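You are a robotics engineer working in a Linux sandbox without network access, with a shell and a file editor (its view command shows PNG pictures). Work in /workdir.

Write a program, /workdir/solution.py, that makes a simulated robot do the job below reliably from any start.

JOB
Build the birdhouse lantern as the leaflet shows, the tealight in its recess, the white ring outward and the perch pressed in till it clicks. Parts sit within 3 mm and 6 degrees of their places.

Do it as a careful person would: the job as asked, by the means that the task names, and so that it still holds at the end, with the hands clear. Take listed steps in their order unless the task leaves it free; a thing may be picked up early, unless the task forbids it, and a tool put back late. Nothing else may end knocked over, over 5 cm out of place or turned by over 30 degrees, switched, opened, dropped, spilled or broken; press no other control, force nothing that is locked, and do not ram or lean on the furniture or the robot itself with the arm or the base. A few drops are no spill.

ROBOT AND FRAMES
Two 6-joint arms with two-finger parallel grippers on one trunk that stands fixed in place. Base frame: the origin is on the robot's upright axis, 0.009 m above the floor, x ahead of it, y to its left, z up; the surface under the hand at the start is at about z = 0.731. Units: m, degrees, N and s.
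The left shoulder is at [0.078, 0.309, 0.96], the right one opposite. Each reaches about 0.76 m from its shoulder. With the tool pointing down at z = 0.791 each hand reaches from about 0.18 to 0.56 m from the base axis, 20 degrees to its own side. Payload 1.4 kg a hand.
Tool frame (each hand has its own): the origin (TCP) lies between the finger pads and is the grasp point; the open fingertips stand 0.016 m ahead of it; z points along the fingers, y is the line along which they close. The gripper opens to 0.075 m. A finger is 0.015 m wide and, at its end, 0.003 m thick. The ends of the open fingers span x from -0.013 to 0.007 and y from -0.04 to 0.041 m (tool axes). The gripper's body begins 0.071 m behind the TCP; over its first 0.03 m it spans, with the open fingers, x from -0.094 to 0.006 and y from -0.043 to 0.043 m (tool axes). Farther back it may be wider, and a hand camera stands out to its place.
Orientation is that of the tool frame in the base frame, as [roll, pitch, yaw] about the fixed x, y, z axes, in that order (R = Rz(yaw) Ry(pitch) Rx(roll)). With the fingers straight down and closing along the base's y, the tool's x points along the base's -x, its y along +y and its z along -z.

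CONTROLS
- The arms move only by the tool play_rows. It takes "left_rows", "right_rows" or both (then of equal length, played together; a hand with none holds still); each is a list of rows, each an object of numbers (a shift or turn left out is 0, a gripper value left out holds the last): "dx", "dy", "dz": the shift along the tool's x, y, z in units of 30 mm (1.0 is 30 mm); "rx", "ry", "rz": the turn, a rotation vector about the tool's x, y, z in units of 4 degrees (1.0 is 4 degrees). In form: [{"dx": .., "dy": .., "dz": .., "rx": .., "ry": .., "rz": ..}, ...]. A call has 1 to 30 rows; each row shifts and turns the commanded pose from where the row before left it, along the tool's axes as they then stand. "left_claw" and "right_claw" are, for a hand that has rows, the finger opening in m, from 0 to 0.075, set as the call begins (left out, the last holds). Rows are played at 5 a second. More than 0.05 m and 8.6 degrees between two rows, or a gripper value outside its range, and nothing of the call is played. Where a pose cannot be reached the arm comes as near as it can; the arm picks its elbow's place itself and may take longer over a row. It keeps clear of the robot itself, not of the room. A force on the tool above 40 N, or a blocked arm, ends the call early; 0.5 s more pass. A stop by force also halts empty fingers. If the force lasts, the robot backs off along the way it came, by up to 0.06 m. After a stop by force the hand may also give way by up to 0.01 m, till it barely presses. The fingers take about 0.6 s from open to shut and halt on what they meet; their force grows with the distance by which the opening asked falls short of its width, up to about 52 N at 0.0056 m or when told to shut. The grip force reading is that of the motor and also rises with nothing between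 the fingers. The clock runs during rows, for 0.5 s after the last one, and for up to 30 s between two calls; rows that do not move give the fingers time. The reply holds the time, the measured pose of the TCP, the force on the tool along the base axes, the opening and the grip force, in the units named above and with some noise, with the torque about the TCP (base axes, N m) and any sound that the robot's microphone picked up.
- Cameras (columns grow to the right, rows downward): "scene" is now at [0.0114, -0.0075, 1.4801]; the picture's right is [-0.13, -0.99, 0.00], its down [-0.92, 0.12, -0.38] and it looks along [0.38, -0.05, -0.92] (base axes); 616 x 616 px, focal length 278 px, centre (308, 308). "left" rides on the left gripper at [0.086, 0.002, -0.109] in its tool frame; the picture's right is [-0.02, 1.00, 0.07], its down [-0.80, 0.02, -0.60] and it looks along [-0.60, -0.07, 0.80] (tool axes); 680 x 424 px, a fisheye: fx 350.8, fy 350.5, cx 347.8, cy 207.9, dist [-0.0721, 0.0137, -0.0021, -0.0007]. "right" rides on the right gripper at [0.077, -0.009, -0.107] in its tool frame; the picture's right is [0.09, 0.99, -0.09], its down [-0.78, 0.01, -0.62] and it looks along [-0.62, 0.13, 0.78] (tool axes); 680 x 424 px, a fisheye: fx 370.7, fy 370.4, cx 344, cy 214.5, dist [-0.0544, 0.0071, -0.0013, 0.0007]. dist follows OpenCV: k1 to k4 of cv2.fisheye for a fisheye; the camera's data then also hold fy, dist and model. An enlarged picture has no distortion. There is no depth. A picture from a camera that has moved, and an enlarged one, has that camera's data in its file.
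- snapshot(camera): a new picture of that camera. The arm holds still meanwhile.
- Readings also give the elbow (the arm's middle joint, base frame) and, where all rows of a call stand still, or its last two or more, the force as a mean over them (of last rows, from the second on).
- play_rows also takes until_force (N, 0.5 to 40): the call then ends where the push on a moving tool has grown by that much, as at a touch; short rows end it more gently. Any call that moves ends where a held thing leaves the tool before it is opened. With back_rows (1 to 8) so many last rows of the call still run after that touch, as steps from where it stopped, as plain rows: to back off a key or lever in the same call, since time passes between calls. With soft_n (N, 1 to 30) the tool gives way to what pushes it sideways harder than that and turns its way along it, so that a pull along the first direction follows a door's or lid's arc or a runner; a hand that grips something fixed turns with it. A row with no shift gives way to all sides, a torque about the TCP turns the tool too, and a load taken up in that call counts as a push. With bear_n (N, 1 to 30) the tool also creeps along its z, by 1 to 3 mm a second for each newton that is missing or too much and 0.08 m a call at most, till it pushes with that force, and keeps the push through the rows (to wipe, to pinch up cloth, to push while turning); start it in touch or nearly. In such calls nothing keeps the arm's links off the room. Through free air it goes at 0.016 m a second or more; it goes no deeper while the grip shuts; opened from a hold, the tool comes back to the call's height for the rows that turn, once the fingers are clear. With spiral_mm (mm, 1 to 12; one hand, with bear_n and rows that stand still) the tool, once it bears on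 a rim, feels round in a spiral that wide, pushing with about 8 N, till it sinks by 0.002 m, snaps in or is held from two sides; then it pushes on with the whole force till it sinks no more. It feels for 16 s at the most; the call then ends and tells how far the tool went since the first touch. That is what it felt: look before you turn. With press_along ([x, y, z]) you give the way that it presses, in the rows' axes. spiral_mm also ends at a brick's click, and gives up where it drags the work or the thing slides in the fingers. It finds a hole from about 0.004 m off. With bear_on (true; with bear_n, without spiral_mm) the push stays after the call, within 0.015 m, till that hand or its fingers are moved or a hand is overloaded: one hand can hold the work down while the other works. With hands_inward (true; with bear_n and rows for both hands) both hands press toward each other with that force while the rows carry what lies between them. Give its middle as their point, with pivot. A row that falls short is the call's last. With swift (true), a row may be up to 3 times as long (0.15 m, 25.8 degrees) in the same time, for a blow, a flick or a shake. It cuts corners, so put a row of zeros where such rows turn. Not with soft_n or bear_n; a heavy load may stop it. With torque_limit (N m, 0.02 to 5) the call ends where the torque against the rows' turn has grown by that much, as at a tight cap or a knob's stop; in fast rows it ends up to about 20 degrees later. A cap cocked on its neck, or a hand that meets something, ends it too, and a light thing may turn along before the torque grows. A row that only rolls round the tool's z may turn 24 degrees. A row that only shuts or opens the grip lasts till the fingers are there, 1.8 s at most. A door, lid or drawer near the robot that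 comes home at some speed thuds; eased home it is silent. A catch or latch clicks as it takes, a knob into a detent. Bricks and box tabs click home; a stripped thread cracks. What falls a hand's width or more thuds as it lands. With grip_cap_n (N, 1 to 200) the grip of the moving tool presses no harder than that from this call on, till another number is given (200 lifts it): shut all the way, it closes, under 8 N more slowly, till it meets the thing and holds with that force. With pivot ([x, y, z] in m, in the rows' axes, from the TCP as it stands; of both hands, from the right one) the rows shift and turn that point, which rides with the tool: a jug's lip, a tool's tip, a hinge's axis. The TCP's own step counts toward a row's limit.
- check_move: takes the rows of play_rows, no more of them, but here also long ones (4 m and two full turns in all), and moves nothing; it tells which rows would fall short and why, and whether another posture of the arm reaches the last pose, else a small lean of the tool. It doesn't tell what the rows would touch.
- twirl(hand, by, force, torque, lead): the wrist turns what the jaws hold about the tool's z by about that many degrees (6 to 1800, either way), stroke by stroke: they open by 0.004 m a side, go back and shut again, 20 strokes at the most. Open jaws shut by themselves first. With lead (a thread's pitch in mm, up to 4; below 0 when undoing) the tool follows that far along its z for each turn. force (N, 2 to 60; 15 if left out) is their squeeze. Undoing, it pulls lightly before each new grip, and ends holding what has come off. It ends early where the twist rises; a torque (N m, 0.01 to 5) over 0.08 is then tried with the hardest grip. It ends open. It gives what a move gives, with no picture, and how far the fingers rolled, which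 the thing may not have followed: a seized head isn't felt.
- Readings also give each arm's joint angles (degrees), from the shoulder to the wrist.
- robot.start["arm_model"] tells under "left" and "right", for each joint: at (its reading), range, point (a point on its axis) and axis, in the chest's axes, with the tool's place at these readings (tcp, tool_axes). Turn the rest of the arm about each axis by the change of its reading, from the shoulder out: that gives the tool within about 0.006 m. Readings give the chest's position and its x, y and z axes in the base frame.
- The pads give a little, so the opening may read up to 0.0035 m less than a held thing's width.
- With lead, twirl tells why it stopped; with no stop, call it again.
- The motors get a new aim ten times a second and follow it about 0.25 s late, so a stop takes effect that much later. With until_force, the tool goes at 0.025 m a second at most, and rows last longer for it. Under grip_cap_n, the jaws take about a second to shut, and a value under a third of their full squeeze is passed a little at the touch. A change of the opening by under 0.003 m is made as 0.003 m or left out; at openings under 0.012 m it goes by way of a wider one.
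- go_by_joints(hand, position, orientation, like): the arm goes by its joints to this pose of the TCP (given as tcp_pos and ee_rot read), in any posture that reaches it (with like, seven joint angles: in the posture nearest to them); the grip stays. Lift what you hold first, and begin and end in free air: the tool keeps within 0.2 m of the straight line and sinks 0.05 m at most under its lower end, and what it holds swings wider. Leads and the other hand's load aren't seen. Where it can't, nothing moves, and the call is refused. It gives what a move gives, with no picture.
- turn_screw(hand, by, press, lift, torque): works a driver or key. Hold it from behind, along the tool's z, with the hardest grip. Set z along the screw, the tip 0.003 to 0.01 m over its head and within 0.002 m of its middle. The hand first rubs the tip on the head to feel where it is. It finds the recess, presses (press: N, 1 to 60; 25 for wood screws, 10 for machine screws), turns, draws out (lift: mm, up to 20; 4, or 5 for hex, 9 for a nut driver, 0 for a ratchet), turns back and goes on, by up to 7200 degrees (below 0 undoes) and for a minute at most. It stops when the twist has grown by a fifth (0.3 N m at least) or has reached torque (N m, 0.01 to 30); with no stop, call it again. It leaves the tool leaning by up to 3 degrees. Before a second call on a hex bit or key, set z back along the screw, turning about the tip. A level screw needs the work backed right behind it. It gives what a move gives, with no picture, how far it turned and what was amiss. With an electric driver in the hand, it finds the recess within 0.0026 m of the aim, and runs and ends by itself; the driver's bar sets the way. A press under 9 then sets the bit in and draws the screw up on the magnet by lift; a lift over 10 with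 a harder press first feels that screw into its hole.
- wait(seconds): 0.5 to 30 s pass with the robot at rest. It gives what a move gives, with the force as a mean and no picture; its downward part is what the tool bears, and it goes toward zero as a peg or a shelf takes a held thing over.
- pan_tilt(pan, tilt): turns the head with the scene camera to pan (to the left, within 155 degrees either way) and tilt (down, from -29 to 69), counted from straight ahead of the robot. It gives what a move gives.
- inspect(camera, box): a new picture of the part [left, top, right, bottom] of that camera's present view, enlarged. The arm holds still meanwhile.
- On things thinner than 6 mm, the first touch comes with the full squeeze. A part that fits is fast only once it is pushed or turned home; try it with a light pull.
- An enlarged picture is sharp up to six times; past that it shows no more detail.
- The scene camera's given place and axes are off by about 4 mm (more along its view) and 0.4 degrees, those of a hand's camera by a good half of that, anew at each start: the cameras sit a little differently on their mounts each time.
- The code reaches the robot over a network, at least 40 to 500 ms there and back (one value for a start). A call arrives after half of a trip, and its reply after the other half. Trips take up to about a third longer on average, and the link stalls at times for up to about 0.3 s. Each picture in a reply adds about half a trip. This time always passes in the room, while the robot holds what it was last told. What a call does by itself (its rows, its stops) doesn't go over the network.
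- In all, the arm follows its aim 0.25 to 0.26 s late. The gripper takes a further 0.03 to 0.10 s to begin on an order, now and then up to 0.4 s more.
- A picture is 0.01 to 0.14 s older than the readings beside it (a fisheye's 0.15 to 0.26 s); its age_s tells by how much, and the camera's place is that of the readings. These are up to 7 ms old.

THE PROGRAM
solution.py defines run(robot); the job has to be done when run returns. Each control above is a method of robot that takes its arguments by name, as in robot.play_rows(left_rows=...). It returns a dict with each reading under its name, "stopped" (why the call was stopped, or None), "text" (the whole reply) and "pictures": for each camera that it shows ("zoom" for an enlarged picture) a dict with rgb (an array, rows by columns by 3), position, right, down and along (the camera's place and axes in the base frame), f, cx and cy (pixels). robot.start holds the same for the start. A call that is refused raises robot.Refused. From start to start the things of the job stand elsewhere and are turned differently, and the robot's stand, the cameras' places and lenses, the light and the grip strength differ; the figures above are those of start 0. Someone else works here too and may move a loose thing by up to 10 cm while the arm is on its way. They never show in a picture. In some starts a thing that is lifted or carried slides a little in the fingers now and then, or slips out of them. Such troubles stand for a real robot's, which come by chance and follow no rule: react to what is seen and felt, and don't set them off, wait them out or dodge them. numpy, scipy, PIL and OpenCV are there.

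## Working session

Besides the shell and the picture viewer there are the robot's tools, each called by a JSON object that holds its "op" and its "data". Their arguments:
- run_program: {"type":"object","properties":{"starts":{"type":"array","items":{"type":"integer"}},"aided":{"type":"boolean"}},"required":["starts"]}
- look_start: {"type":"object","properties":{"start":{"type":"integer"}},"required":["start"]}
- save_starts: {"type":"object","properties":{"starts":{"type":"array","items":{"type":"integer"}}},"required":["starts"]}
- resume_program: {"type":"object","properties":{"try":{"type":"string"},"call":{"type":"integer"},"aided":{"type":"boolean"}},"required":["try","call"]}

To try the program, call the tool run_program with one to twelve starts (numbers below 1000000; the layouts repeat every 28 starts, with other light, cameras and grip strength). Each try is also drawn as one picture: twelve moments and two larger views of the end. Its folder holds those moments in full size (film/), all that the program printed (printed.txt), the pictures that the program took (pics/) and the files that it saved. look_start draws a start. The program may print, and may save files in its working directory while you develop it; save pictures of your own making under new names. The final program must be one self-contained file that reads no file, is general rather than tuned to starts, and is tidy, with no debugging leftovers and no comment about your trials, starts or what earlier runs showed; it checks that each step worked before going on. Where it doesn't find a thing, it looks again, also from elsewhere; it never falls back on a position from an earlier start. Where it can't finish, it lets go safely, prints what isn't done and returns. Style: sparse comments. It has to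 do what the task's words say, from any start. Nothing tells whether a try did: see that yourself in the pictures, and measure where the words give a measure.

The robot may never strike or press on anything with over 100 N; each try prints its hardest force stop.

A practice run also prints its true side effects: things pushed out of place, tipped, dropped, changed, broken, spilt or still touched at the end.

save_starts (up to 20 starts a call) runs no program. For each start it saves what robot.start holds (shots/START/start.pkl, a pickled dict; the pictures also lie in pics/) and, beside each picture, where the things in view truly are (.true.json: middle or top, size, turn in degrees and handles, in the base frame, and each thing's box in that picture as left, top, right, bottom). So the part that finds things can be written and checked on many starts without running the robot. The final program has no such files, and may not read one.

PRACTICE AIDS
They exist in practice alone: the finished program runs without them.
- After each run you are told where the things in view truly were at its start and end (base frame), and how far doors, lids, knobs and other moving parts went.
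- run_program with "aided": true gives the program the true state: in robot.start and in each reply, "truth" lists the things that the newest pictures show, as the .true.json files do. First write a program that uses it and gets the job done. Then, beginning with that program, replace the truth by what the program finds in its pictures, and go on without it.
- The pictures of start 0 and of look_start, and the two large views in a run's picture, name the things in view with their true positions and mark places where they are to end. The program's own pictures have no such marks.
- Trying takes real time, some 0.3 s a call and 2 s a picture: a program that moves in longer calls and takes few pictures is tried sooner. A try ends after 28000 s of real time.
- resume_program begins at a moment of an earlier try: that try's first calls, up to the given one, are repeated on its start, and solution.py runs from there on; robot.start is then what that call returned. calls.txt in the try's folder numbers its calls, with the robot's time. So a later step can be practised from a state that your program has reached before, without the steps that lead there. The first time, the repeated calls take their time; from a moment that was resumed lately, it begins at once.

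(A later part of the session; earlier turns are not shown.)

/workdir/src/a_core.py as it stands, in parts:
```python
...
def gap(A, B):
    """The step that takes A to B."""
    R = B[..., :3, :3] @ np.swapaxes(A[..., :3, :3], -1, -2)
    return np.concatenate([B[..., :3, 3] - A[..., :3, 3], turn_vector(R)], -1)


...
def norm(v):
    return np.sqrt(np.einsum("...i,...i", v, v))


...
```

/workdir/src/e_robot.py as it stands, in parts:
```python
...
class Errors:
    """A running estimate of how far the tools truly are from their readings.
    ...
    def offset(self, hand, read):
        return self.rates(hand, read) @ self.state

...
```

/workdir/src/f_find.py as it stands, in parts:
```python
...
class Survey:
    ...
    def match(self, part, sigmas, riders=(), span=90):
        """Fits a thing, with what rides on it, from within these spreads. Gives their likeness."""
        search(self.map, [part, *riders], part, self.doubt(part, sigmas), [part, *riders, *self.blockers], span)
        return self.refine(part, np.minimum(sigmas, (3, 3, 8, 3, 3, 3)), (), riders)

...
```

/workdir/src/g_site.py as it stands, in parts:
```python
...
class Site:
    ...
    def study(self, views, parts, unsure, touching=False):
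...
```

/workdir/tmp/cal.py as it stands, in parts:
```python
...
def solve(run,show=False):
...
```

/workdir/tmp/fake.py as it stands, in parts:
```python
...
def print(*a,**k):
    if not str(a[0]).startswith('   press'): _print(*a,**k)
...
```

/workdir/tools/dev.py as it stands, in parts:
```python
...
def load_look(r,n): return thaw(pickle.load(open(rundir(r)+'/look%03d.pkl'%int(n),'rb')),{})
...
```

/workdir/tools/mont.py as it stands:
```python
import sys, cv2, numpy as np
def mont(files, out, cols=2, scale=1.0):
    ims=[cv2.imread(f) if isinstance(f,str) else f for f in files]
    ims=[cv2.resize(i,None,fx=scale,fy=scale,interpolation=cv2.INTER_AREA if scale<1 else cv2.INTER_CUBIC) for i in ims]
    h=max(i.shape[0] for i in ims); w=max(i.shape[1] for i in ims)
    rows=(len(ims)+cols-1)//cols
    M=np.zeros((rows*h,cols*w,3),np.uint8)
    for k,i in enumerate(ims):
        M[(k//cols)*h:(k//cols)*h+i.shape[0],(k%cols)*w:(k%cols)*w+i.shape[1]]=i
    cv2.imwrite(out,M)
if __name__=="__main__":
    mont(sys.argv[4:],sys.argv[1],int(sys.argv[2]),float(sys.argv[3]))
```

View /workdir/tmp/a.png

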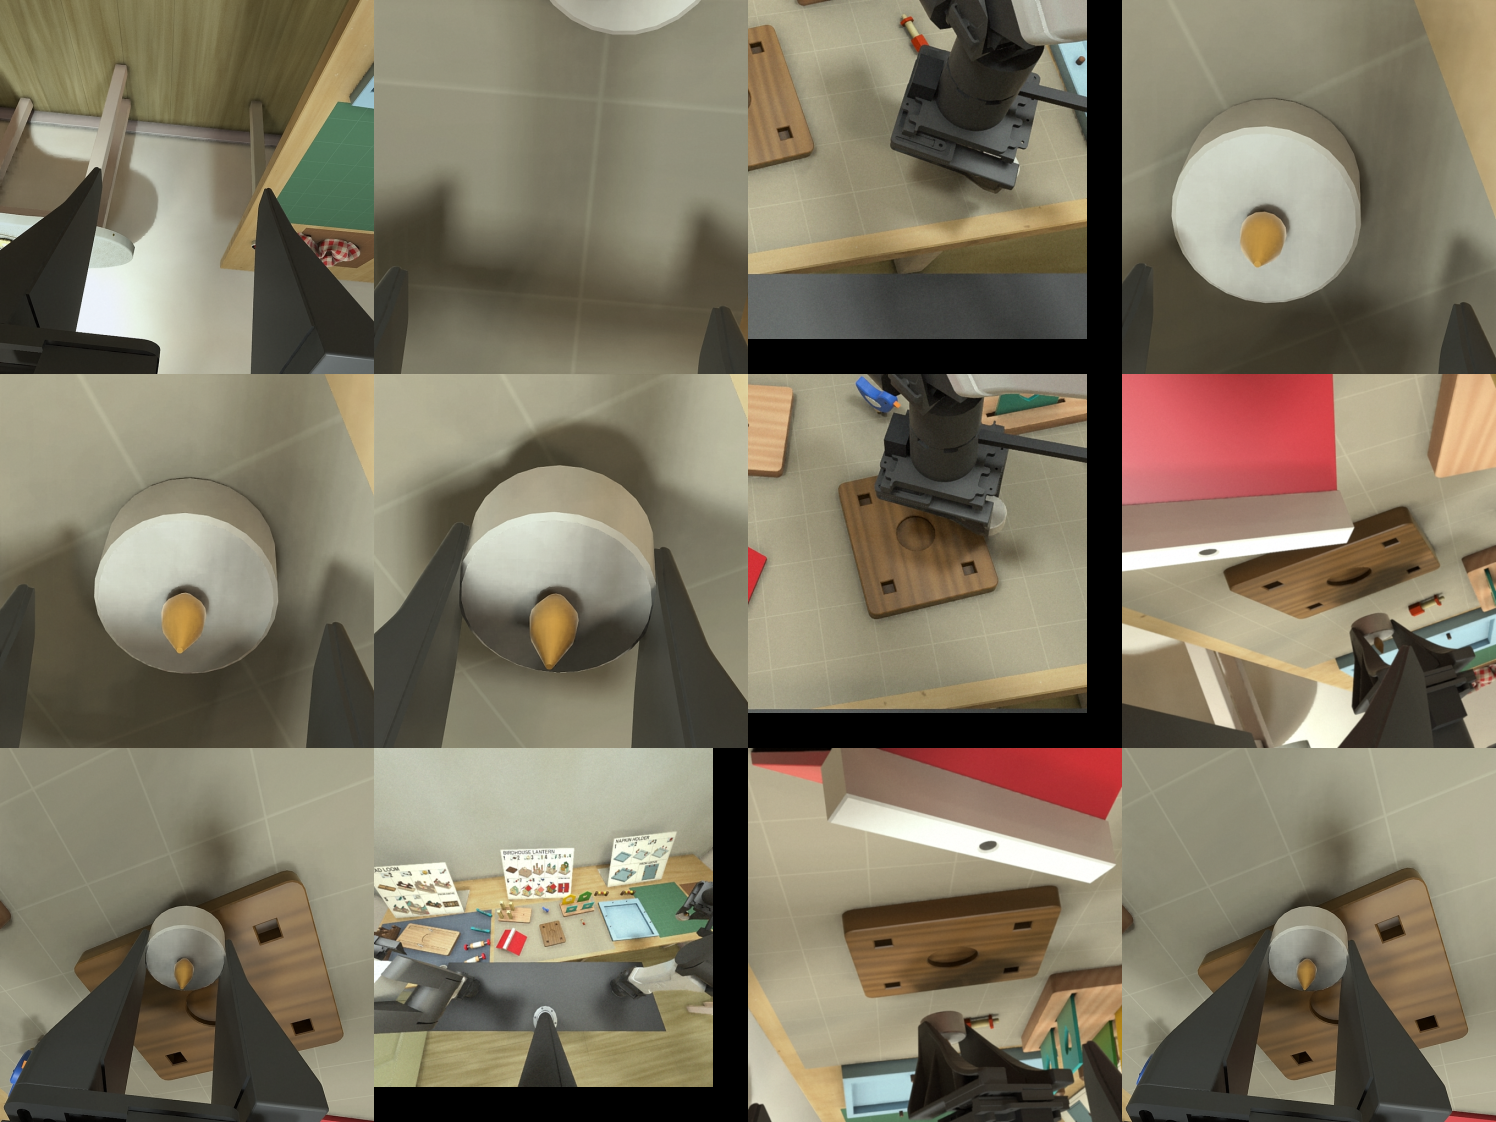

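```bash
cd /workdir && cat src/g_site.py
```

```text
# ---------------------------------------------------------------- keeping track of the bench

SEEN, GONE, SLOT_PLAY = 0.42, 0.3, 5.5 * DEG


def leeway(part, factor=1.0):
    """How far a part may have strayed since it was last seen, as a covariance."""
    if part.held:
        return part.doubt([3, 0.4, 3, 0.9, 3.6, 0.9] if factor > 1 else [0.05] * 6, part.parent.T)
    if part.parent is None:
        swing = 0.08 / norm(part.shape.high - part.shape.low)
        return spread_of(part, np.array([1.5, 1.5, 2, *[0.6 + swing] * 3] if part.askew else [1, 1, 0, 0, 0, swing]) * factor)
    sigmas = {"post": (0.3, 0.3, 0.05, 0.25, 0.25, 2), "tealight": (0.5, 0.5, 0.1, 0.1, 0.1, 0),
              "bird": (0.3, 0.3, 0.2, 1, 1, 2), "perch": (0.3, 0.2, 0.2, 2, 1, 1), "roof": (0.6, 1, 0.4, 0.3, 0.5, 0.7)}
    return part.doubt(np.array(sigmas.get(part.kind, (0.8, 0.3, 0.1, 0.7, 0.1, 0.4))) * factor)


class Site:
    """The robot and what it knows of the bench."""

    def __init__(self, robot):
        self.robot, self.head = robot, View.of(robot.start["pictures"]["scene"])
        self.errors = Errors(self.head.origin)
        self.arms = tuple(Arm(hand, robot, self.errors) for hand in HANDS)
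        self.arms[0].other, self.arms[1].other = self.arms[::-1]
        self.level, self.scale = 0.74, 1.0
        self.parts, self.plate, self.leaflets, self.clutter = [], Part("plate", np.eye(4)), [], []
        self.first_survey, self.first_places = None, {}

    @property
    def things(self):
        return [*self.parts, *self.leaflets, self.plate]

    @property
    def standing(self):
        return [thing for thing in self.things if not thing.held]

    def all_of(self, kind):
        return [part for part in self.parts if part.kind == kind]

    def riders(self, body):
        return [part for part in self.parts if body in part.chain]

    @contextlib.contextmanager
    def without(self, roots):
        """Leaves these things out of account for a while."""
        parts, self.parts = self.parts, [part for part in self.parts if part.chain[-1] not in roots]
        try:
            yield
        finally:
            self.parts = parts

    def on_bench(self, points, margin=0.03):
        """Whether the points lie over the stretch of the bench that the kit was spread on."""
        corners = np.concatenate([part.corners for part in self.first_places.values()])
        return Delaunay((corners[:, None, :2] + ring(margin, sides=4)).reshape(-1, 2)).find_simplex(points[..., :2]) >= 0

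    def rescale(self, factor):
        eye = self.head.origin
        for part in (*self.parts, *self.leaflets, *self.first_places.values()):
            if part.held:
                part.put(shifted(part.T, (part.origin - part.parent.lens.origin) * (factor - 1)))
                part.scale *= factor
            else:
                part.rescale(factor, eye)
        self.level, self.scale = eye[2] + (self.level - eye[2]) * factor, self.scale * factor

    def enlarge(self, arm, box):
        """An enlarged picture from the arm's camera, or with no arm from the scene camera."""
        picture = self.robot.inspect(camera=arm.hand if arm else "scene", box=[int(v) for v in box])["pictures"]["zoom"]
        return arm.mounted(picture) if arm else View.of(picture)

    def picture(self, arm, points, focus=()):
        """An enlarged picture of the points, as far as they are near those of the focus."""
        lens = arm.lens if arm else self.head
        uv = np.clip(lens.project(points), 0, lens.size)
        if len(focus):
            inner = lens.project(focus)
            uv = np.clip(uv, inner.min(0) - 90, inner.max(0) + 90)
        half = np.clip(np.ptp(uv, axis=0).max() / 2 + (36 if arm else 7), lens.size[0] / 12, lens.size[1] / 2)
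        middle = np.clip((uv.min(0) + uv.max(0)) / 2, half, lens.size - half)
        return self.enlarge(arm, np.r_[middle - half, middle + half])

    def calibrate(self, arm):
        """Finds how the hand's camera truly sits, from its view of the fingers."""
        tracks = []
        for opening in (0.02, WIDE_OPEN):
            arm.grip(opening)
            view = self.picture(arm, apply(arm.T, grid([0], (-0.05, 0.05), (-0.01, 0.02))))
            view = View(np.uint8(np.sqrt(view.rgb * 255.0)), view.seat, view.f, view.centre, None, view.parent)
            tracks += [Track(view, part) for part in hand_parts(opening, arm)[:2]]
        fit(tracks, {arm.mount: arm.mount.doubt([2, 2, 3, 0.25, 0.25, 0.25], arm.lens.T)}, (2, 2, 1.5, 1, 0.6, 0.3, 0.2))

    def tracks(self, view, parts):
        blockers = [*self.things, *self.arms]
        return [t for part in parts if len((t := Track(view, part, blockers)).edges)]

    def look(self, parts, arms, scene=True, unsure=(), touching=False):
        """Fits the parts and the arms' poses to new pictures. Gives each part's likeness, if it is in sight.

        The parts in unsure are searched for some millimetres around; the others show where the cameras are.
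        The poses of arms that are touching something hold only till they are next reckoned.
        """
        views = []
        for arm in [None] * scene + list(arms):
            tracks = self.tracks(arm.lens if arm else self.head, parts)
            if sum(t.extent for t in tracks) > (0.02 if arm else 0.07):
                points = [t.part.place(t.edges[:, 0]) for t in tracks]
                focus = [p for t, own in zip(tracks, points) if t.part in unsure for p in own]
                views.append(self.picture(arm, np.concatenate(points), focus))
        return self.study(views, parts, unsure, touching)

    def reckon(self):
        for arm in self.arms:
            arm.reckon()

    def study(self, views, parts, unsure, touching=False):
        for part in parts:
            if part.home is not None:
                part.seat = nudged(part.home, gap(part.home, part.seat) / 2)
        before = self.errors.expect(self.arms)
        play = block_diag(*(arm.backlash() * (touching and arm.squeezing) for arm in self.arms))
        doubts = {self.arms: before + play} | {part: leeway(part, 3 if part in unsure else 1) for part in parts}
        focus = pose(np.mean([part.middle for part in parts], 0))
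        doubts |= {view: view.doubt([0.2, 0.2, 2, 0.3, 0.3, 0], focus) for view in views if not view.parent}
        homes = {body: body.seat for body in (*self.arms, *parts, *views)}
        if unsure and parts[0].held and views[1:]:
            self.seek(parts[0], [view for view in views if parts[0].parent in view.chain], doubts[parts[0]])
        views = [view for view in views if self.register(view, parts, unsure, doubts, homes)]
        for part in unsure:
            self.seek(part, views, doubts[part])
        tracks = [t for view in views for t in self.tracks(view, parts)]
        after = fit(tracks, doubts, (1.2, 0.7, 0.4, 0.3), homes | {part: part.seat for part in unsure})[:12, :12]
        likenesses = {part: max(likeness([t]) for t in own) for part in parts
                      if (own := [t for t in tracks if t.part is part and t.extent > 0.02])}
        missed = [part for part in unsure if likenesses.get(part, 1) < SEEN]
        for part in missed:
            part.seat = homes[part]
        if not touching:
            if not missed or max(likenesses.values()) > SURE:
                self.errors.learn(self.arms, before, after)
                self.rescale(self.errors.take_scale())
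            self.reckon()
        for part in parts:
            if part.kind in FACINGS and part.home is None and FACINGS[part.kind](part, views, [*self.things, *self.arms]):
                raise Surprise(f"the {part.kind} faces another way")
        return likenesses

    def register(self, view, parts, unsure, doubts, homes):
        """Lines a picture up with the parts that stand still in it. Tells whether it can be used."""
        arm = view.chain[-1] if view.parent else None
        outside = [t.part for t in self.tracks(view, parts) if arm not in t.part.chain and (arm or not t.part.held)]
        anchors = [p for p in outside if p not in unsure] or [p for p in outside if p is parts[0] and not p.askew]
        if not anchors:
            return True
        body = arm or anchors[0].chain[-1]
        doubt = body.doubt([2, 2, 0, 0, 0, 1], pose(anchors[0].middle))
        if arm:
            k = 6 * self.arms.index(arm)
            doubt = doubt + doubts[self.arms][k:k + 6, k:k + 6]
        for factor in (1, 4):
            search(view, anchors, body, doubt * factor, [*self.things, *self.arms])
            tracks = self.tracks(view, anchors)
            fit(tracks, {body: doubt * factor}, (2, 1.2, 0.7), homes)
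            if likeness(tracks) > SEEN:
                return True
            body.seat = homes[body]
        return anchors[0] in unsure

    def seek(self, part, views, doubt):
        """Searches each picture for the part and keeps the pose that suits them all best."""
        starts, trials = [(1, 0, part.seat), (12, 0.1, part.seat)], []
        if part.held:
            starts.append((2, 0.03, part.lodged))
            starts += [(12, 0.18, pose(Z * 0.008, turn(Y * swivel * DEG)) @ shifted(part.seat, -Z * 0.008))
                       for swivel in (40, -40, 80, -80)]
        elif part.parent and part.parent.kind == "wall rack":
            starts += [(2, 0.03, part.seat @ pose(R=turn(X * (side * SLOT_PLAY - part.T[2, 1])))) for side in (1, 0, -1)]
        if part.kind in ("perch", "bird") and part.home is None:
            starts.append((6, 0.08, part.seat @ upright((part.shape.low + part.shape.high) * X * part.scale, np.pi)))
        for (factor, handicap, home), view in [(starts[0], None), *itertools.product(starts, views)]:
            if factor > 1 and best_first(trials)[0][0] > (0.75 if part.kind == "perch" else 0.66):
                break
            part.seat = home
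            if view:
                search(view, [part], part, doubt * factor, [*self.things, *self.arms], 100 if factor == 1 else 70)
            tracks = [t for v in views for t in self.tracks(v, [part])]
            fit(tracks, {part: doubt * factor}, (1.5, 0.9, 0.5), {part: home})
            trials.append((likeness(tracks) - handicap, part.seat))
            if all(track.support > 0.87 for track in tracks):
                break
        part.seat = best_first(trials)[0][1]

    def survey(self):
        """New pictures of the whole bench."""
        wide = self.head = View.of(self.robot.snapshot(camera="scene")["pictures"]["scene"])
        farthest = np.tan(np.arccos(-wide.T[2, 2]) - 53.5 * DEG)
        corners = wide.centre + grid((-0.645, -0.225, 0.195), (farthest, farthest + 0.42)) * wide.f
        tiles = [self.enlarge(None, np.r_[corner, corner + 0.45 * wide.f]) for corner in corners]
        return Survey([wide, *tiles], self.level, [*self.leaflets, self.plate, *self.arms])

    def find_kit(self):
        """Finds the parts, with the head turned to either side if need be."""
        pan, tilt = self.robot.start["head pan, tilt"]
        for aside in (14, -14, None):
            survey = self.first_survey = self.survey()
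            try:
                self.parts, self.leaflets = survey.kit()
                break
            except Trouble:
                if aside is None:
                    raise
                self.robot.pan_tilt(pan=pan + aside, tilt=tilt)
        self.clutter, self.scale = [Clutter(survey)], self.parts[0].scale
        self.first_places = {part: part.at(part.T) for part in self.parts if not part.parent and not part.lost}

    def recheck(self):
        """Surveys the bench anew. What has gone from its place counts as lost."""
        survey, seated = self.survey(), []
        for root in [part for part in self.parts if not part.parent and not part.lost]:
            riders = [part for part in self.riders(root) if part is not root]
            if survey.follow(root, riders):
                seated += [part for part in riders if part.kind not in ("tealight", "perch")]
            elif root.kind in RESTS and survey.openness(root) > 0.5:
                root.lose()
                continue
            survey.blockers += [root, *riders]
        for part in seated:
            probe = copy.copy(part)
            if survey.openness(probe) > 0.7 and survey.match(probe, [3, 1, 1, 3, 1, 3]) < GONE:
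                survey.blockers.remove(part)
                part.lose()
        return survey

    def glance(self, arm):
        """Surveys of what the arm's camera sees to either side."""
        blockers, (width, height) = [*(thing for thing in self.things if not thing.lost), *self.arms], arm.lens.size
        views = [self.enlarge(arm, (left, 0, left + 0.9 * height, 0.9 * height)) for left in (0, width - 0.9 * height)]
        return [Survey([view], self.level, blockers) for view in views]
```

```bash
cd /workdir && cat src/d_fit.py
```

```text
# ---------------------------------------------------------------- fitting shapes to pictures

# hue, its range (degrees), and the least and most saturation
COLOURS = {"red": (2, 16, 0.52, 1), "yellow": (44, 14, 0.62, 1), "green": (94, 28, 0.4, 1), "teal": (158, 32, 0.3, 1),
           "blue": (223, 21, 0.27, 1), "brown": (24, 16, 0.28, 0.66), "white": (0, 180, 0, 0.48)}


def paint_map(rgb, colour):
    hue, reach, pale, full = COLOURS[colour]
    h, s, v = np.moveaxis(cv2.cvtColor(rgb.astype(np.float32) / 255, cv2.COLOR_RGB2HSV), -1, 0)
    if colour == "white":
        return np.clip((full - s) / 0.42, 0, 1) * np.clip((v - 0.35) / 0.55, 0, 1)
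    misses = [(abs(wrap(h - hue, 360)) - reach) / 10, (pale - s) / 0.12, (s - full) / 0.12, (0.15 - v) / 0.1]
    return np.clip(1 - functools.reduce(np.maximum, misses), 0, 1)


def sample(image, uv):
    flat = uv.reshape(len(uv), -1, 2).astype(np.float32)
    values = cv2.remap(image, flat, None, cv2.INTER_LINEAR, borderMode=cv2.BORDER_REPLICATE)
    return values.reshape(uv.shape[:-1] + image.shape[2:])


class Track:
    """The edges of one part that one picture should show."""

    def __init__(self, view, part, blockers=(), most=None):
        self.view, self.part = view, part
        edges = part.shape.edges
        sight = unit(part.local(view.origin) - edges[:, 0])
        along, a, b = np.einsum("ni,nki->kn", sight, unit(edges[:, 1:]))
        sharp = (edges[:, 2] * edges[:, 3]).sum(1) < 0.8
        k = np.flatnonzero(np.where(sharp, np.maximum(a, b) > 0.05, a * b < 0) & (abs(along) < 0.98))
        k = k[view.sees(part.place(edges[k, 0]), 2)]
        if most and len(k):
            run = np.cumsum(norm(edges[k, 1]))
            k = k[np.unique(np.searchsorted(run, np.arange(most) * 0.618 % 1 * run[-1]))]
        for other in blockers:
            k = k[~other.hides(part.place(edges[k, 0]), view.origin)]
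        self.edges, self.outline, self.colours = edges[k], (a * b < 0)[k], part.shape.colours[k]
        self.density = view.density(part.middle)
        self.support, self.extent = 0.0, (2 * norm(edges[k, 1]) * np.sqrt(1 - along[k] ** 2)).sum()

    def image_edges(self):
        """Pixels of the edge pieces, their half lengths, and normals that point off the part."""
        middle, half, a, b = self.edges.transpose(1, 0, 2)
        uv, end, outside = self.view.project(self.part.place([middle, middle + half, middle + 1e-4 * (a + b)]))
        normal = unit(end - uv)[:, ::-1] * (1, -1)
        return uv, end - uv, normal * np.where((normal * (outside - uv)).sum(1) < 0, -1, 1)[:, None]

    def search(self, spread):
        """Looks across each edge piece for changes of colour, about spread (m) to either side."""
        self.spread = max(spread * self.density, 0.8)
        self.uv, half, self.normal = self.image_edges()
        step = max(0.5, self.spread / 6)
        count = int(3 * self.spread / step) + 4
        steps = np.arange(-count, count + 1) * step
        probes = (self.uv[:, None, None] + steps[:, None, None] * self.normal[:, None, None]
                  + np.linspace(-0.7, 0.7, 5)[:, None] * half[:, None, None])
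        profile = sample(self.view.colours, probes).mean(2)
        slope = norm(profile[:, 2:] - profile[:, :-2])
        before, here, after = slope[:, :-2], slope[:, 1:-1], slope[:, 2:]
        peak = (here >= before) & (here > after)
        self.offsets = steps[2:-2] + step / 2 * (after - before) / np.maximum(2 * here - before - after, 1e-6) * peak
        self.strength = peak * here ** 2 / (here ** 2 + 2.5 ** 2) * np.sqrt(np.minimum(here, 30) / 30)
        self.length = np.minimum(norm(half) / self.density / 0.0025, 1)

    def misses(self):
        """How far each piece is from its likeliest edge, and the weight of that."""
        moved = self.view.project(self.part.place(self.edges[:, 0])) - self.uv
        misses = self.offsets - (moved * self.normal).sum(1)[:, None]
        odds = self.strength * np.exp(-0.5 * (misses / self.spread) ** 2)
        self.hits = np.minimum(odds.max(1) / 0.3, 1)
        self.support = np.average(self.hits, weights=self.length)
        share = odds.max(1) / (odds.sum(1) + 0.08)
        weights = share * self.length / (self.spread ** 2 + (4e-4 * self.density) ** 2)
        return misses[np.arange(len(misses)), odds.argmax(1)], weights

    def flow(self, body):
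        """How the pieces move in the picture for a step of the body."""
        sign = (body in self.part.chain) - (body in self.view.chain)
        if not sign:
            return np.zeros((len(self.edges), 2, 6))
        points = self.part.place(self.edges[:, 0])
        moved = self.view.project(points + 1e-5 * np.eye(3)[:, None]) - self.view.project(points)
        pull = sign * moved.transpose(1, 2, 0) / 1e-5
        return np.concatenate([pull, np.cross((points - body.origin)[:, None], pull)], -1)

    def rates(self, body):
        return np.einsum("ni,nij->nj", self.normal, self.flow(body))

    def paint(self):
        """The share of the outline that has the part's own colour just inside it."""
        uv, _, normal = self.image_edges()
        inside = uv - normal * max(1.5, 0.0012 * self.density)
        shares = [np.maximum(paint_map(sample(self.view.rgb, inside[None, k]), colour)[0], 0.75 * (colour == "white"))
                  for colour in COLOURS if (k := self.outline & (self.colours == colour)).any()]
        return np.concatenate(shares).mean() if shares else 1.0


def fit(tracks, doubts, spreads, homes=None):
    """Moves the bodies in doubts till the tracks lie on their pictures' edges; gives their new covariance.

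    A key of doubts is a body, or a tuple of bodies that share a covariance. homes holds the seats that the doubts
    are centred on, where these aren't the present ones.
    """
    bodies = [body for key in doubts for body in (key if isinstance(key, tuple) else [key])]
    homes = [Body((homes or {}).get(b, b.seat), b.parent) for b in bodies]
    H = prior = np.linalg.inv(block_diag(*doubts.values()))
    tracks = [t for t in tracks if len(t.edges)]
    for spread in spreads if tracks else ():
        for track in tracks:
            track.search(spread / 1000)
        J = np.vstack([np.hstack([t.rates(b) for b in bodies]) for t in tracks])
        for _ in range(4):
            miss, weights = np.hstack([t.misses() for t in tracks])
            away = gap(np.array([home.T for home in homes]), np.array([b.T for b in bodies])).ravel()
            H = prior + J.T @ (J * weights[:, None])
            for body, step in zip(bodies, np.linalg.solve(H, J.T @ (weights * miss) - prior @ away).reshape(-1, 6)):
                body.put(nudged(body.T, step))
    return np.linalg.inv(H)


def harmonics(double):
    return [part for wave in (double, double ** 2) for part in (wave.real, wave.imag)]


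def edge_field(view):
    """The picture's edge directions, as complex numbers with twice their angle, and how clear they are."""
    double = sum((cv2.Sobel(plane, -1, 1, 0, scale=1 / 8) + 1j * cv2.Sobel(plane, -1, 0, 1, scale=1 / 8)) ** 2
                 for plane in cv2.split(view.colours))
    power = abs(double)
    return double / (power + 1e-6), power / (power + 3.0 ** 2) * (np.minimum(power, 400) / 400) ** 0.15


class Chart:
    """A picture's edge directions and paints, prepared for sliding outlines over them."""

    def __init__(self, view):
        directions, clarity = edge_field(view)
        layers = itertools.chain((wave * clarity for wave in harmonics(directions)), (paint_map(view.rgb, c) for c in COLOURS))
        self.layers = np.array([np.int8(np.round(127 * cv2.GaussianBlur(layer, (0, 0), 1.2))) for layer in layers])
        self.view, self.padded, self.border, self.spots = view, self.layers, 0, {}

    def slide(self, tracks, reach):
        """How well the tracks agree with the picture at each shift of up to reach pixels."""
        if self.border < 2 * reach:
            self.border = 2 * reach + 8
            self.padded = np.pad(self.layers, ((0, 0), (self.border,) * 2, (self.border,) * 2))
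        windows = sliding_window_view(self.padded, (2 * reach + 1,) * 2, (1, 2))
        terms = []
        for track in tracks:
            uv, _, normal = track.image_edges()
            for layer, weights in enumerate(harmonics((normal @ (1, 1j)) ** 2)):
                terms.append(np.c_[np.full(len(uv), layer), uv, weights / 2])
            for layer, colour in enumerate(COLOURS, 4):
                k = track.outline & (track.colours == colour)
                for side, weight in ((-1.5, 0.6), (2.5, -0.3)) if k.any() else ():
                    terms.append(np.c_[np.full(k.sum(), layer), uv[k] + side * normal[k], np.full(k.sum(), weight)])
        terms = np.concatenate(terms)
        terms = terms[np.all((terms[:, 1:3] > -reach) & (terms[:, 1:3] < self.view.size - 1 + reach), 1)]
        layer, u, v = np.round(terms[:, :3] + np.array([0, 1, 1]) * (self.border - reach)).astype(int).T
        total = np.einsum("n,nij->ij", np.float32(terms[:, 3] / 127), windows[layer, v, u])
        return total / max(sum(len(t.edges) for t in tracks), 30)

    def patches(self, colour, width, count=400):
        """The pixels where the clearest patches of that colour and about that width are."""
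        if (colour, width) not in self.spots:
            paint = self.layers[4 + list(COLOURS).index(colour)] / np.float32(127)
            scores = cv2.GaussianBlur(paint, (0, 0), 0.3 * width) - 0.9 * cv2.GaussianBlur(paint, (0, 0), 0.7 * width)
            v, u = np.nonzero((scores >= cv2.dilate(scores, np.ones((7, 7), np.uint8))) & (scores > 0.03))
            self.spots[colour, width] = np.c_[u, v][np.argsort(-scores[v, u])[:count]]
        return self.spots[colour, width]


@functools.lru_cache(5)
def chart_of(view, factor):
    return Chart(view.shrunk(factor))


def search(view, parts, body, doubt, blockers=(), span=100):
    """Tries the poses of body that its doubt allows, with the parts about span pixels wide; gives the best score."""
    corners = np.concatenate([p.corners for p in parts])
    width = norm(np.ptp(corners, axis=0)) * 0.75 * view.density(corners.mean(0))
    factor = min(2 ** (round(2 * np.log2(span / width)) / 2), 1)
    chart, home = chart_of(view, factor), body.T
    tracks = [t for p in parts if len((t := Track(chart.view, p, blockers, 30 + 60 // len(parts))).edges)]
    if sum(len(t.edges) for t in tracks) < 6:
        return 0.0
    root = np.linalg.cholesky(doubt)
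    flow = np.concatenate([t.flow(body) for t in tracks]) @ root
    shift = flow.mean(0)
    gain = shift.T @ np.linalg.inv(shift @ shift.T + 0.3 * np.eye(2))
    _, sizes, modes = np.linalg.svd((flow @ (np.eye(6) - gain @ shift)).reshape(-1, 6), full_matrices=False)
    counts = np.round(1.25 * sizes / np.sqrt(len(flow))).astype(int)
    trials = grid(*(np.arange(-n, n + 1) * 2.5 / (n + 0.5) for n in counts))
    reach = int(3 * np.linalg.norm(shift, 2)) + 2
    offsets = grid(*[np.arange(-reach, reach + 1)] * 2)[:, ::-1] @ gain.T
    results = []
    for trial in trials[norm(trials) < 2.6] @ modes @ (np.eye(6) - gain @ shift):
        body.put(nudged(home, root @ trial))
        scores = chart.slide(tracks, reach).ravel() - 0.003 * (norm(offsets) ** 2 + trial @ trial)
        results.append((scores.max(), trial + offsets[scores.argmax()]))
    score, step = max(results, key=lambda result: result[0])
    body.put(nudged(home, root @ step))
    return score
```

```bash
cd /workdir && ls runs/073_start516/pics/*.png | xargs -n1 basename | sed 's/.png//; s/_zoom//' | tr '\n' ' '
```

```text
000_left 000_right 000_scene 004_scene 005 006 007 008 009 010 013 015 017 020 027 028 030 035 038 039 040 044 045 046 058 059 065 066 067 076 077 080 081 084 085 091 092 094 099 101 102 103 108 109 110 116 117 119 120 123 124 128 129 131 135 138 139 140 145 146 147 156 157 159 160 163 164 168 169 171 176 178 179 180 185 186 187 196 197 199 200 203 204 208 209 211 217 220 221 222 226 227 228 236 237 239 240 243 244 250 251 253 260 263 264 265 269 270 271 280 281 283 284 293 294 297 298 302 303 306 307 310 311 317_scene 318 319 320 321 322 323 326 327 328 332 333 334 343 344 353 354 357 358 364 365 367 371 373 374 375 379 380 381 392 393 401 402 407_scene 408 409 410 411 412 413 416 417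 418 422 423 424 433 434 442 443 448_scene 449 450 451 452 453 454 457 458 459 461 462 463 474 475 478 479 480 488 489 497 498 503_scene 504 505 506 507 508 509 520_scene 521 522 523 524 525 526 528 529 532 533 535 536 540 541 543 544 548 549 551 558 563 564 566 567 574 577 578 579 584 585 586 596 597 602 603 604 614 615 624 625 628 629 633 634 636 648_scene 649 650 651 652 653 654 658 659 662 668 670 671 672 676 677 678 688 689 694 695 696 705 706 708 709 712 713 714 724 725 730 731 732 742 743 748 749 750 761 762 770 771 774 775 778 779 783 784 788 789 791 795 798 799 800 802 803 804 812 813 818 819 820 828 829 831 832 
```

```bash
cd /workdir && cat > tmp/inno.py <<'E'
exec(open('/workdir/tools/dev.py').read())
import re
rows=[]; N=0
for f in sorted(glob.glob('runs/0[5-7]*/log.txt')):
    d=f.split('/')[1]
    if d<'057': continue
    for l in open(f):
        if m:=re.match(r' L(\d+) c\d+ (\w*) (.*)',l):
            N+=1
            for h,v in re.findall(r' ([lr])\[([^|]*)\|',l):
                if h in m[2]: rows.append((norm(np.array(v.split(),float)),d,m[1],h,l.strip()[:100]))
rows.sort(reverse=True); print(N,[(t,sum(r[0]>t for r in rows)) for t in (8,10,12,15,20,25)])
old=Errors.learn
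def learn(s,arms,before,after):
    g=np.concatenate([gap(a.read,a.T)-s.offset(a.hand,a.read) for a in arms]); global D
    D=[np.sqrt(g[k]@np.linalg.solve(before[k,k]+e*np.eye(len(g[k])),g[k])) for k,e in ((slice(0,3),4e-6),(slice(6,9),4e-6),(slice(0,12),0))]; old(s,arms,before,after)
Errors.learn=learn
for r in rows[:36]:
    D=None
    try: job,a=load_look(r[1],int(r[2])); job.site.study(*a)
    except Exception as e: pass
    print('%.0f'%r[0],r[1],D and np.round(D,1),r[4])
E
python3 tmp/inno.py
```

```text
7866 [(8, np.int64(144)), (10, np.int64(76)), (12, np.int64(41)), (15, np.int64(17)), (20, np.int64(1)), (25, np.int64(0))]
20 060_start73 [1.5 3.4 4.8] L10 c74 sr posR95 pos92 pos82 pos92 pos95 l[6.4 2.1 -4.5 | 0.1 -0.1 0.2] r[11.3 -13.9 -9.2 | -1.8 1.
20 068_start381 [3.1 2.6 5.6] L6 c58 slr flo97 tea*74 l[14.0 3.2 -13.5 | -0.3 -0.9 2.2] r[11.3 11.0 -10.2 | 2.9 -0.3 1.0] flo[4.4 
20 059_start81 [4.4 0.5 5.7] L11 c77 sl posR99 pos95 pos92 pos97 pos94 l[9.3 16.8 -3.8 | 1.8 0.6 0.9] r[2.7 -1.0 -3.4 | 0.0 0.3 -
19 068_start381 [3.1 2.6 5.6] L6 c58 slr flo97 tea*74 l[14.0 3.2 -13.5 | -0.3 -0.9 2.2] r[11.3 11.0 -10.2 | 2.9 -0.3 1.0] flo[4.4 
18 065_start295 None L74 c455 lr flo33 pos37 pos85 pos44 pos62 tea16 low*46 r[-13.9 3.9 -10.1 | 1.4 4.2 1.0] flo[1.2 -0.7
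18 068_start389 [3.9 1.7 8.9] L14 c91 slr flo97 tea80 pos*96 l[13.9 10.4 -2.5 | 0.2 -0.2 0.5] r[7.6 0.0 -1.2 | -0.5 -0.6 0.5] flo[
17 060_start71 None L65 c367 lr flo83 low77 pos81 pos52 pos92 pos87 tea65 low*77 r[-11.0 1.1 -12.8 | 2.1 3.5 -0.3] low*[
17 060_start66 [1.4 2.3 4.2] L4 c34 slr flo96 tea*77 l[3.0 3.2 0.1 | -1.1 -1.3 1.0] r[10.6 12.0 4.9 | -0.1 -5.4 3.2] flo[-1.1 -0.
16 066_start329 [1.3 1.8 2.3] L1 c23 sr tea76 l[11.4 -4.4 3.2 | -0.0 -0.0 -0.1] r[9.8 -13.0 2.1 | -2.0 0.5 0.0] tea[-0.6 -0.1 1.5 
16 066_start325 [0.9 3.1 3.9] L9 c62 sr posR97 pos92 pos94 pos84 pos95 l[2.0 2.3 1.1 | 0.0 0.3 -0.1] r[10.7 -8.9 -8.4 | -2.8 -0.7 
16 066_start325 [2.1 2.3 5. ] L4 c35 slr flo96 tea*71 l[7.0 -0.3 -10.0 | 0.4 -0.5 1.9] r[6.0 13.7 -6.2 | 3.2 -0.0 1.1] flo[2.2 -0.
16 072_start446 [1.5 2.2 4.7] L8 c88 slr flo93 tea*75 l[-5.8 -5.8 7.6 | -0.8 0.1 1.6] r[-2.0 -4.4 15.2 | 3.3 -0.4 -3.2] flo[-3.1 0
16 068_start381 [1.  3.  4.2] L11 c84 sr posR97 pos93 pos96 pos86 pos96 l[1.3 2.1 2.6 | -0.1 0.1 -0.2] r[11.5 -9.7 -4.4 | -2.8 -0.
16 059_start69 [3.1 2.6 5.7] L12 c73 slr flo97 tea83 pos*95 l[5.4 13.2 -6.3 | 1.9 -0.3 0.3] r[7.7 1.4 -1.0 | -0.7 -3.5 0.8] flo[4
16 072_start463 [1.5 1.7 2.5] L1 c23 sr tea73 l[10.2 7.2 2.7 | -0.0 -0.0 0.4] r[14.1 5.6 3.5 | -1.5 -0.1 1.0] tea[-5.6 1.6 6.7 | -
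15 062_start202 [4.2 0.1 5.7] L41 c244 sl posR86 pos83 l[7.1 13.4 2.1 | 0.5 -0.4 2.5] posR[-3.4 -4.4 0.4 | 0.0 -0.0 -2.9] pos[0.5 
15 072_start454 [1.1 1.7 1.8] L2 c38 sr tea72 l[-8.5 3.9 -4.3 | -0.0 -0.0 -0.0] r[-13.3 4.8 -5.7 | 0.3 1.1 -0.1] tea[-0.2 -0.0 2.2
15 065_start273 [1.  1.6 2. ] L1 c23 sr tea64 l[8.5 -4.9 2.9 | 0.0 0.0 -0.1] r[6.1 -13.3 2.0 | -1.9 0.6 0.0] tea[-0.3 0.1 0.1 | 0.
15 071_start430 [1.5 0.9 1.5] L1 c24 sl tea72 l[7.2 -12.1 4.4 | -0.9 -1.5 -0.6] r[1.7 -6.9 -0.5 | -0.0 0.0 -0.2] tea[-2.3 0.6 4.0 
14 068_start389 None L138 c817 lr flo64 gab64 ent88 low68 low81 pos84 pos75 pos89 pos82 tea69 l[-1.5 6.1 -5.9 | 0.8 1.1 0
14 062_start202 [2.3 0.3 4. ] L4 c33 slr flo95 tea*68 l[0.7 -12.4 -7.0 | -0.5 3.4 0.1] r[2.3 -1.4 -5.3 | 1.9 -0.5 -0.8] flo[3.1 -0
14 065_start258 [2.1 1.1 4.7] L4 c35 slr flo97 tea*77 l[10.6 -9.4 -1.3 | -0.4 3.1 -0.4] r[4.4 0.5 2.7 | 2.7 -0.3 -1.4] flo[0.8 -0.
14 062_start206 [1.5 1.  1.8] L1 c24 sl tea71 l[4.2 -13.4 1.0 | -0.6 -1.8 -1.0] r[-1.4 -8.1 -2.1 | -0.0 -0.0 -0.3] tea[-2.2 0.4 4.
14 060_start66 [2.9 3.1 7.4] L57 c329 slr flo95 pos95 pos94 pos92 pos96 tea77 low*74 l[2.1 -4.2 2.5 | -0.7 -0.3 -0.1] r[11.3 -5.3
14 059_start61 [2.2 1.2 4.3] L4 c36 slr flo92 tea*75 l[11.5 4.2 -5.9 | 1.8 -0.9 -1.9] r[3.3 4.5 -4.4 | -0.1 -1.9 1.2] flo[3.7 0.5
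13 065_start258 [3.  0.6 3.9] L10 c65 sl roo92 l[6.2 11.0 -4.7 | 2.2 0.7 1.6] r[2.3 -0.5 -0.9 | 0.3 0.2 0.3] roo[-3.6 -0.9 -0.9 | 
13 071_start430 [0.4 1.6 3.6] L4 c35 slr flo97 tea*79 l[2.4 0.9 -1.3 | -0.5 -1.1 0.9] r[11.4 2.3 6.8 | -0.3 -4.9 2.9] flo[1.1 0.1 
13 062_start206 [1.  1.8 4.4] L4 c36 slr flo95 tea*80 l[2.7 3.0 0.1 | -1.2 -1.4 1.3] r[7.0 8.9 7.1 | -0.5 -5.5 3.0] tea*[2.6 -0.2 
13 065_start267 [1.3 1.6 2.2] L1 c23 sr tea62 l[10.4 1.1 2.5 | 0.0 0.0 0.2] r[12.3 -2.6 3.7 | -1.2 0.0 0.5] tea[-6.1 1.6 7.3 | 0.0
13 062_start217 [0.6 1.5 2. ] L1 c23 r tea80 l[0.7 -2.7 2.5 | 0.0 0.0 -0.1] r[0.7 -12.2 4.7 | -2.8 -0.6 0.0] tea[1.6 0.1 -3.8 | 0.
13 063_start248 [1.7 2.1 3.8] L4 c34 slr flo95 tea*75 l[-3.5 -12.4 1.6 | -0.8 0.2 -1.3] r[2.4 -7.1 -0.9 | -0.4 -1.7 -0.8] tea*[0.9
13 063_start248 [1.7 3.6 6.6] L14 c100 slr flo96 tea86 pos*95 l[6.8 4.0 -10.3 | 0.7 0.1 0.1] r[1.4 9.6 -4.0 | 0.8 0.9 0.1] flo[5.0
13 060_start74 None L62 c405 sr walR45 gab33 ent13 low19 r[-8.3 9.7 0.4 | 2.4 2.0 1.2] gab[-1.4 2.5 -0.7 | 5.3 -1.2 -7.7
13 066_start314 [1.9 1.  4.4] L4 c34 slr flo97 tea*77 l[7.5 -9.6 -3.2 | -0.4 3.3 -0.2] r[4.4 -2.6 -0.6 | 1.8 -0.4 -1.5] flo[1.2 -0
13 068_start381 [1.1 1.  1.6] L1 c22 l tea64 l[-1.5 -12.4 -0.8 | 0.8 0.2 -0.7] r[-1.8 -8.4 1.1 | -0.0 -0.0 -0.4] tea[3.1 2.1 -3.6 
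12 068_start368 [1.4 0.5 3.3] L4 c33 slr flo95 tea*70 l[-11.8 -4.0 1.0 | -2.1 4.2 2.2] r[-3.9 -0.4 2.4 | 0.6 0.7 0.8] flo[-1.5 0.1
```

```bash
cd /workdir/runs/073_start516/pics && python3 /workdir/tools/mont.py /workdir/tmp/a.png 4 0.55 269_zoom.png 270_zoom.png 271_zoom.png 283_zoom.png 310_zoom.png 311_zoom.png 326_zoom.png 328_zoom.png 357_zoom.png 358_zoom.png 401_zoom.png 402_zoom.png
```

```text
(no output)
```

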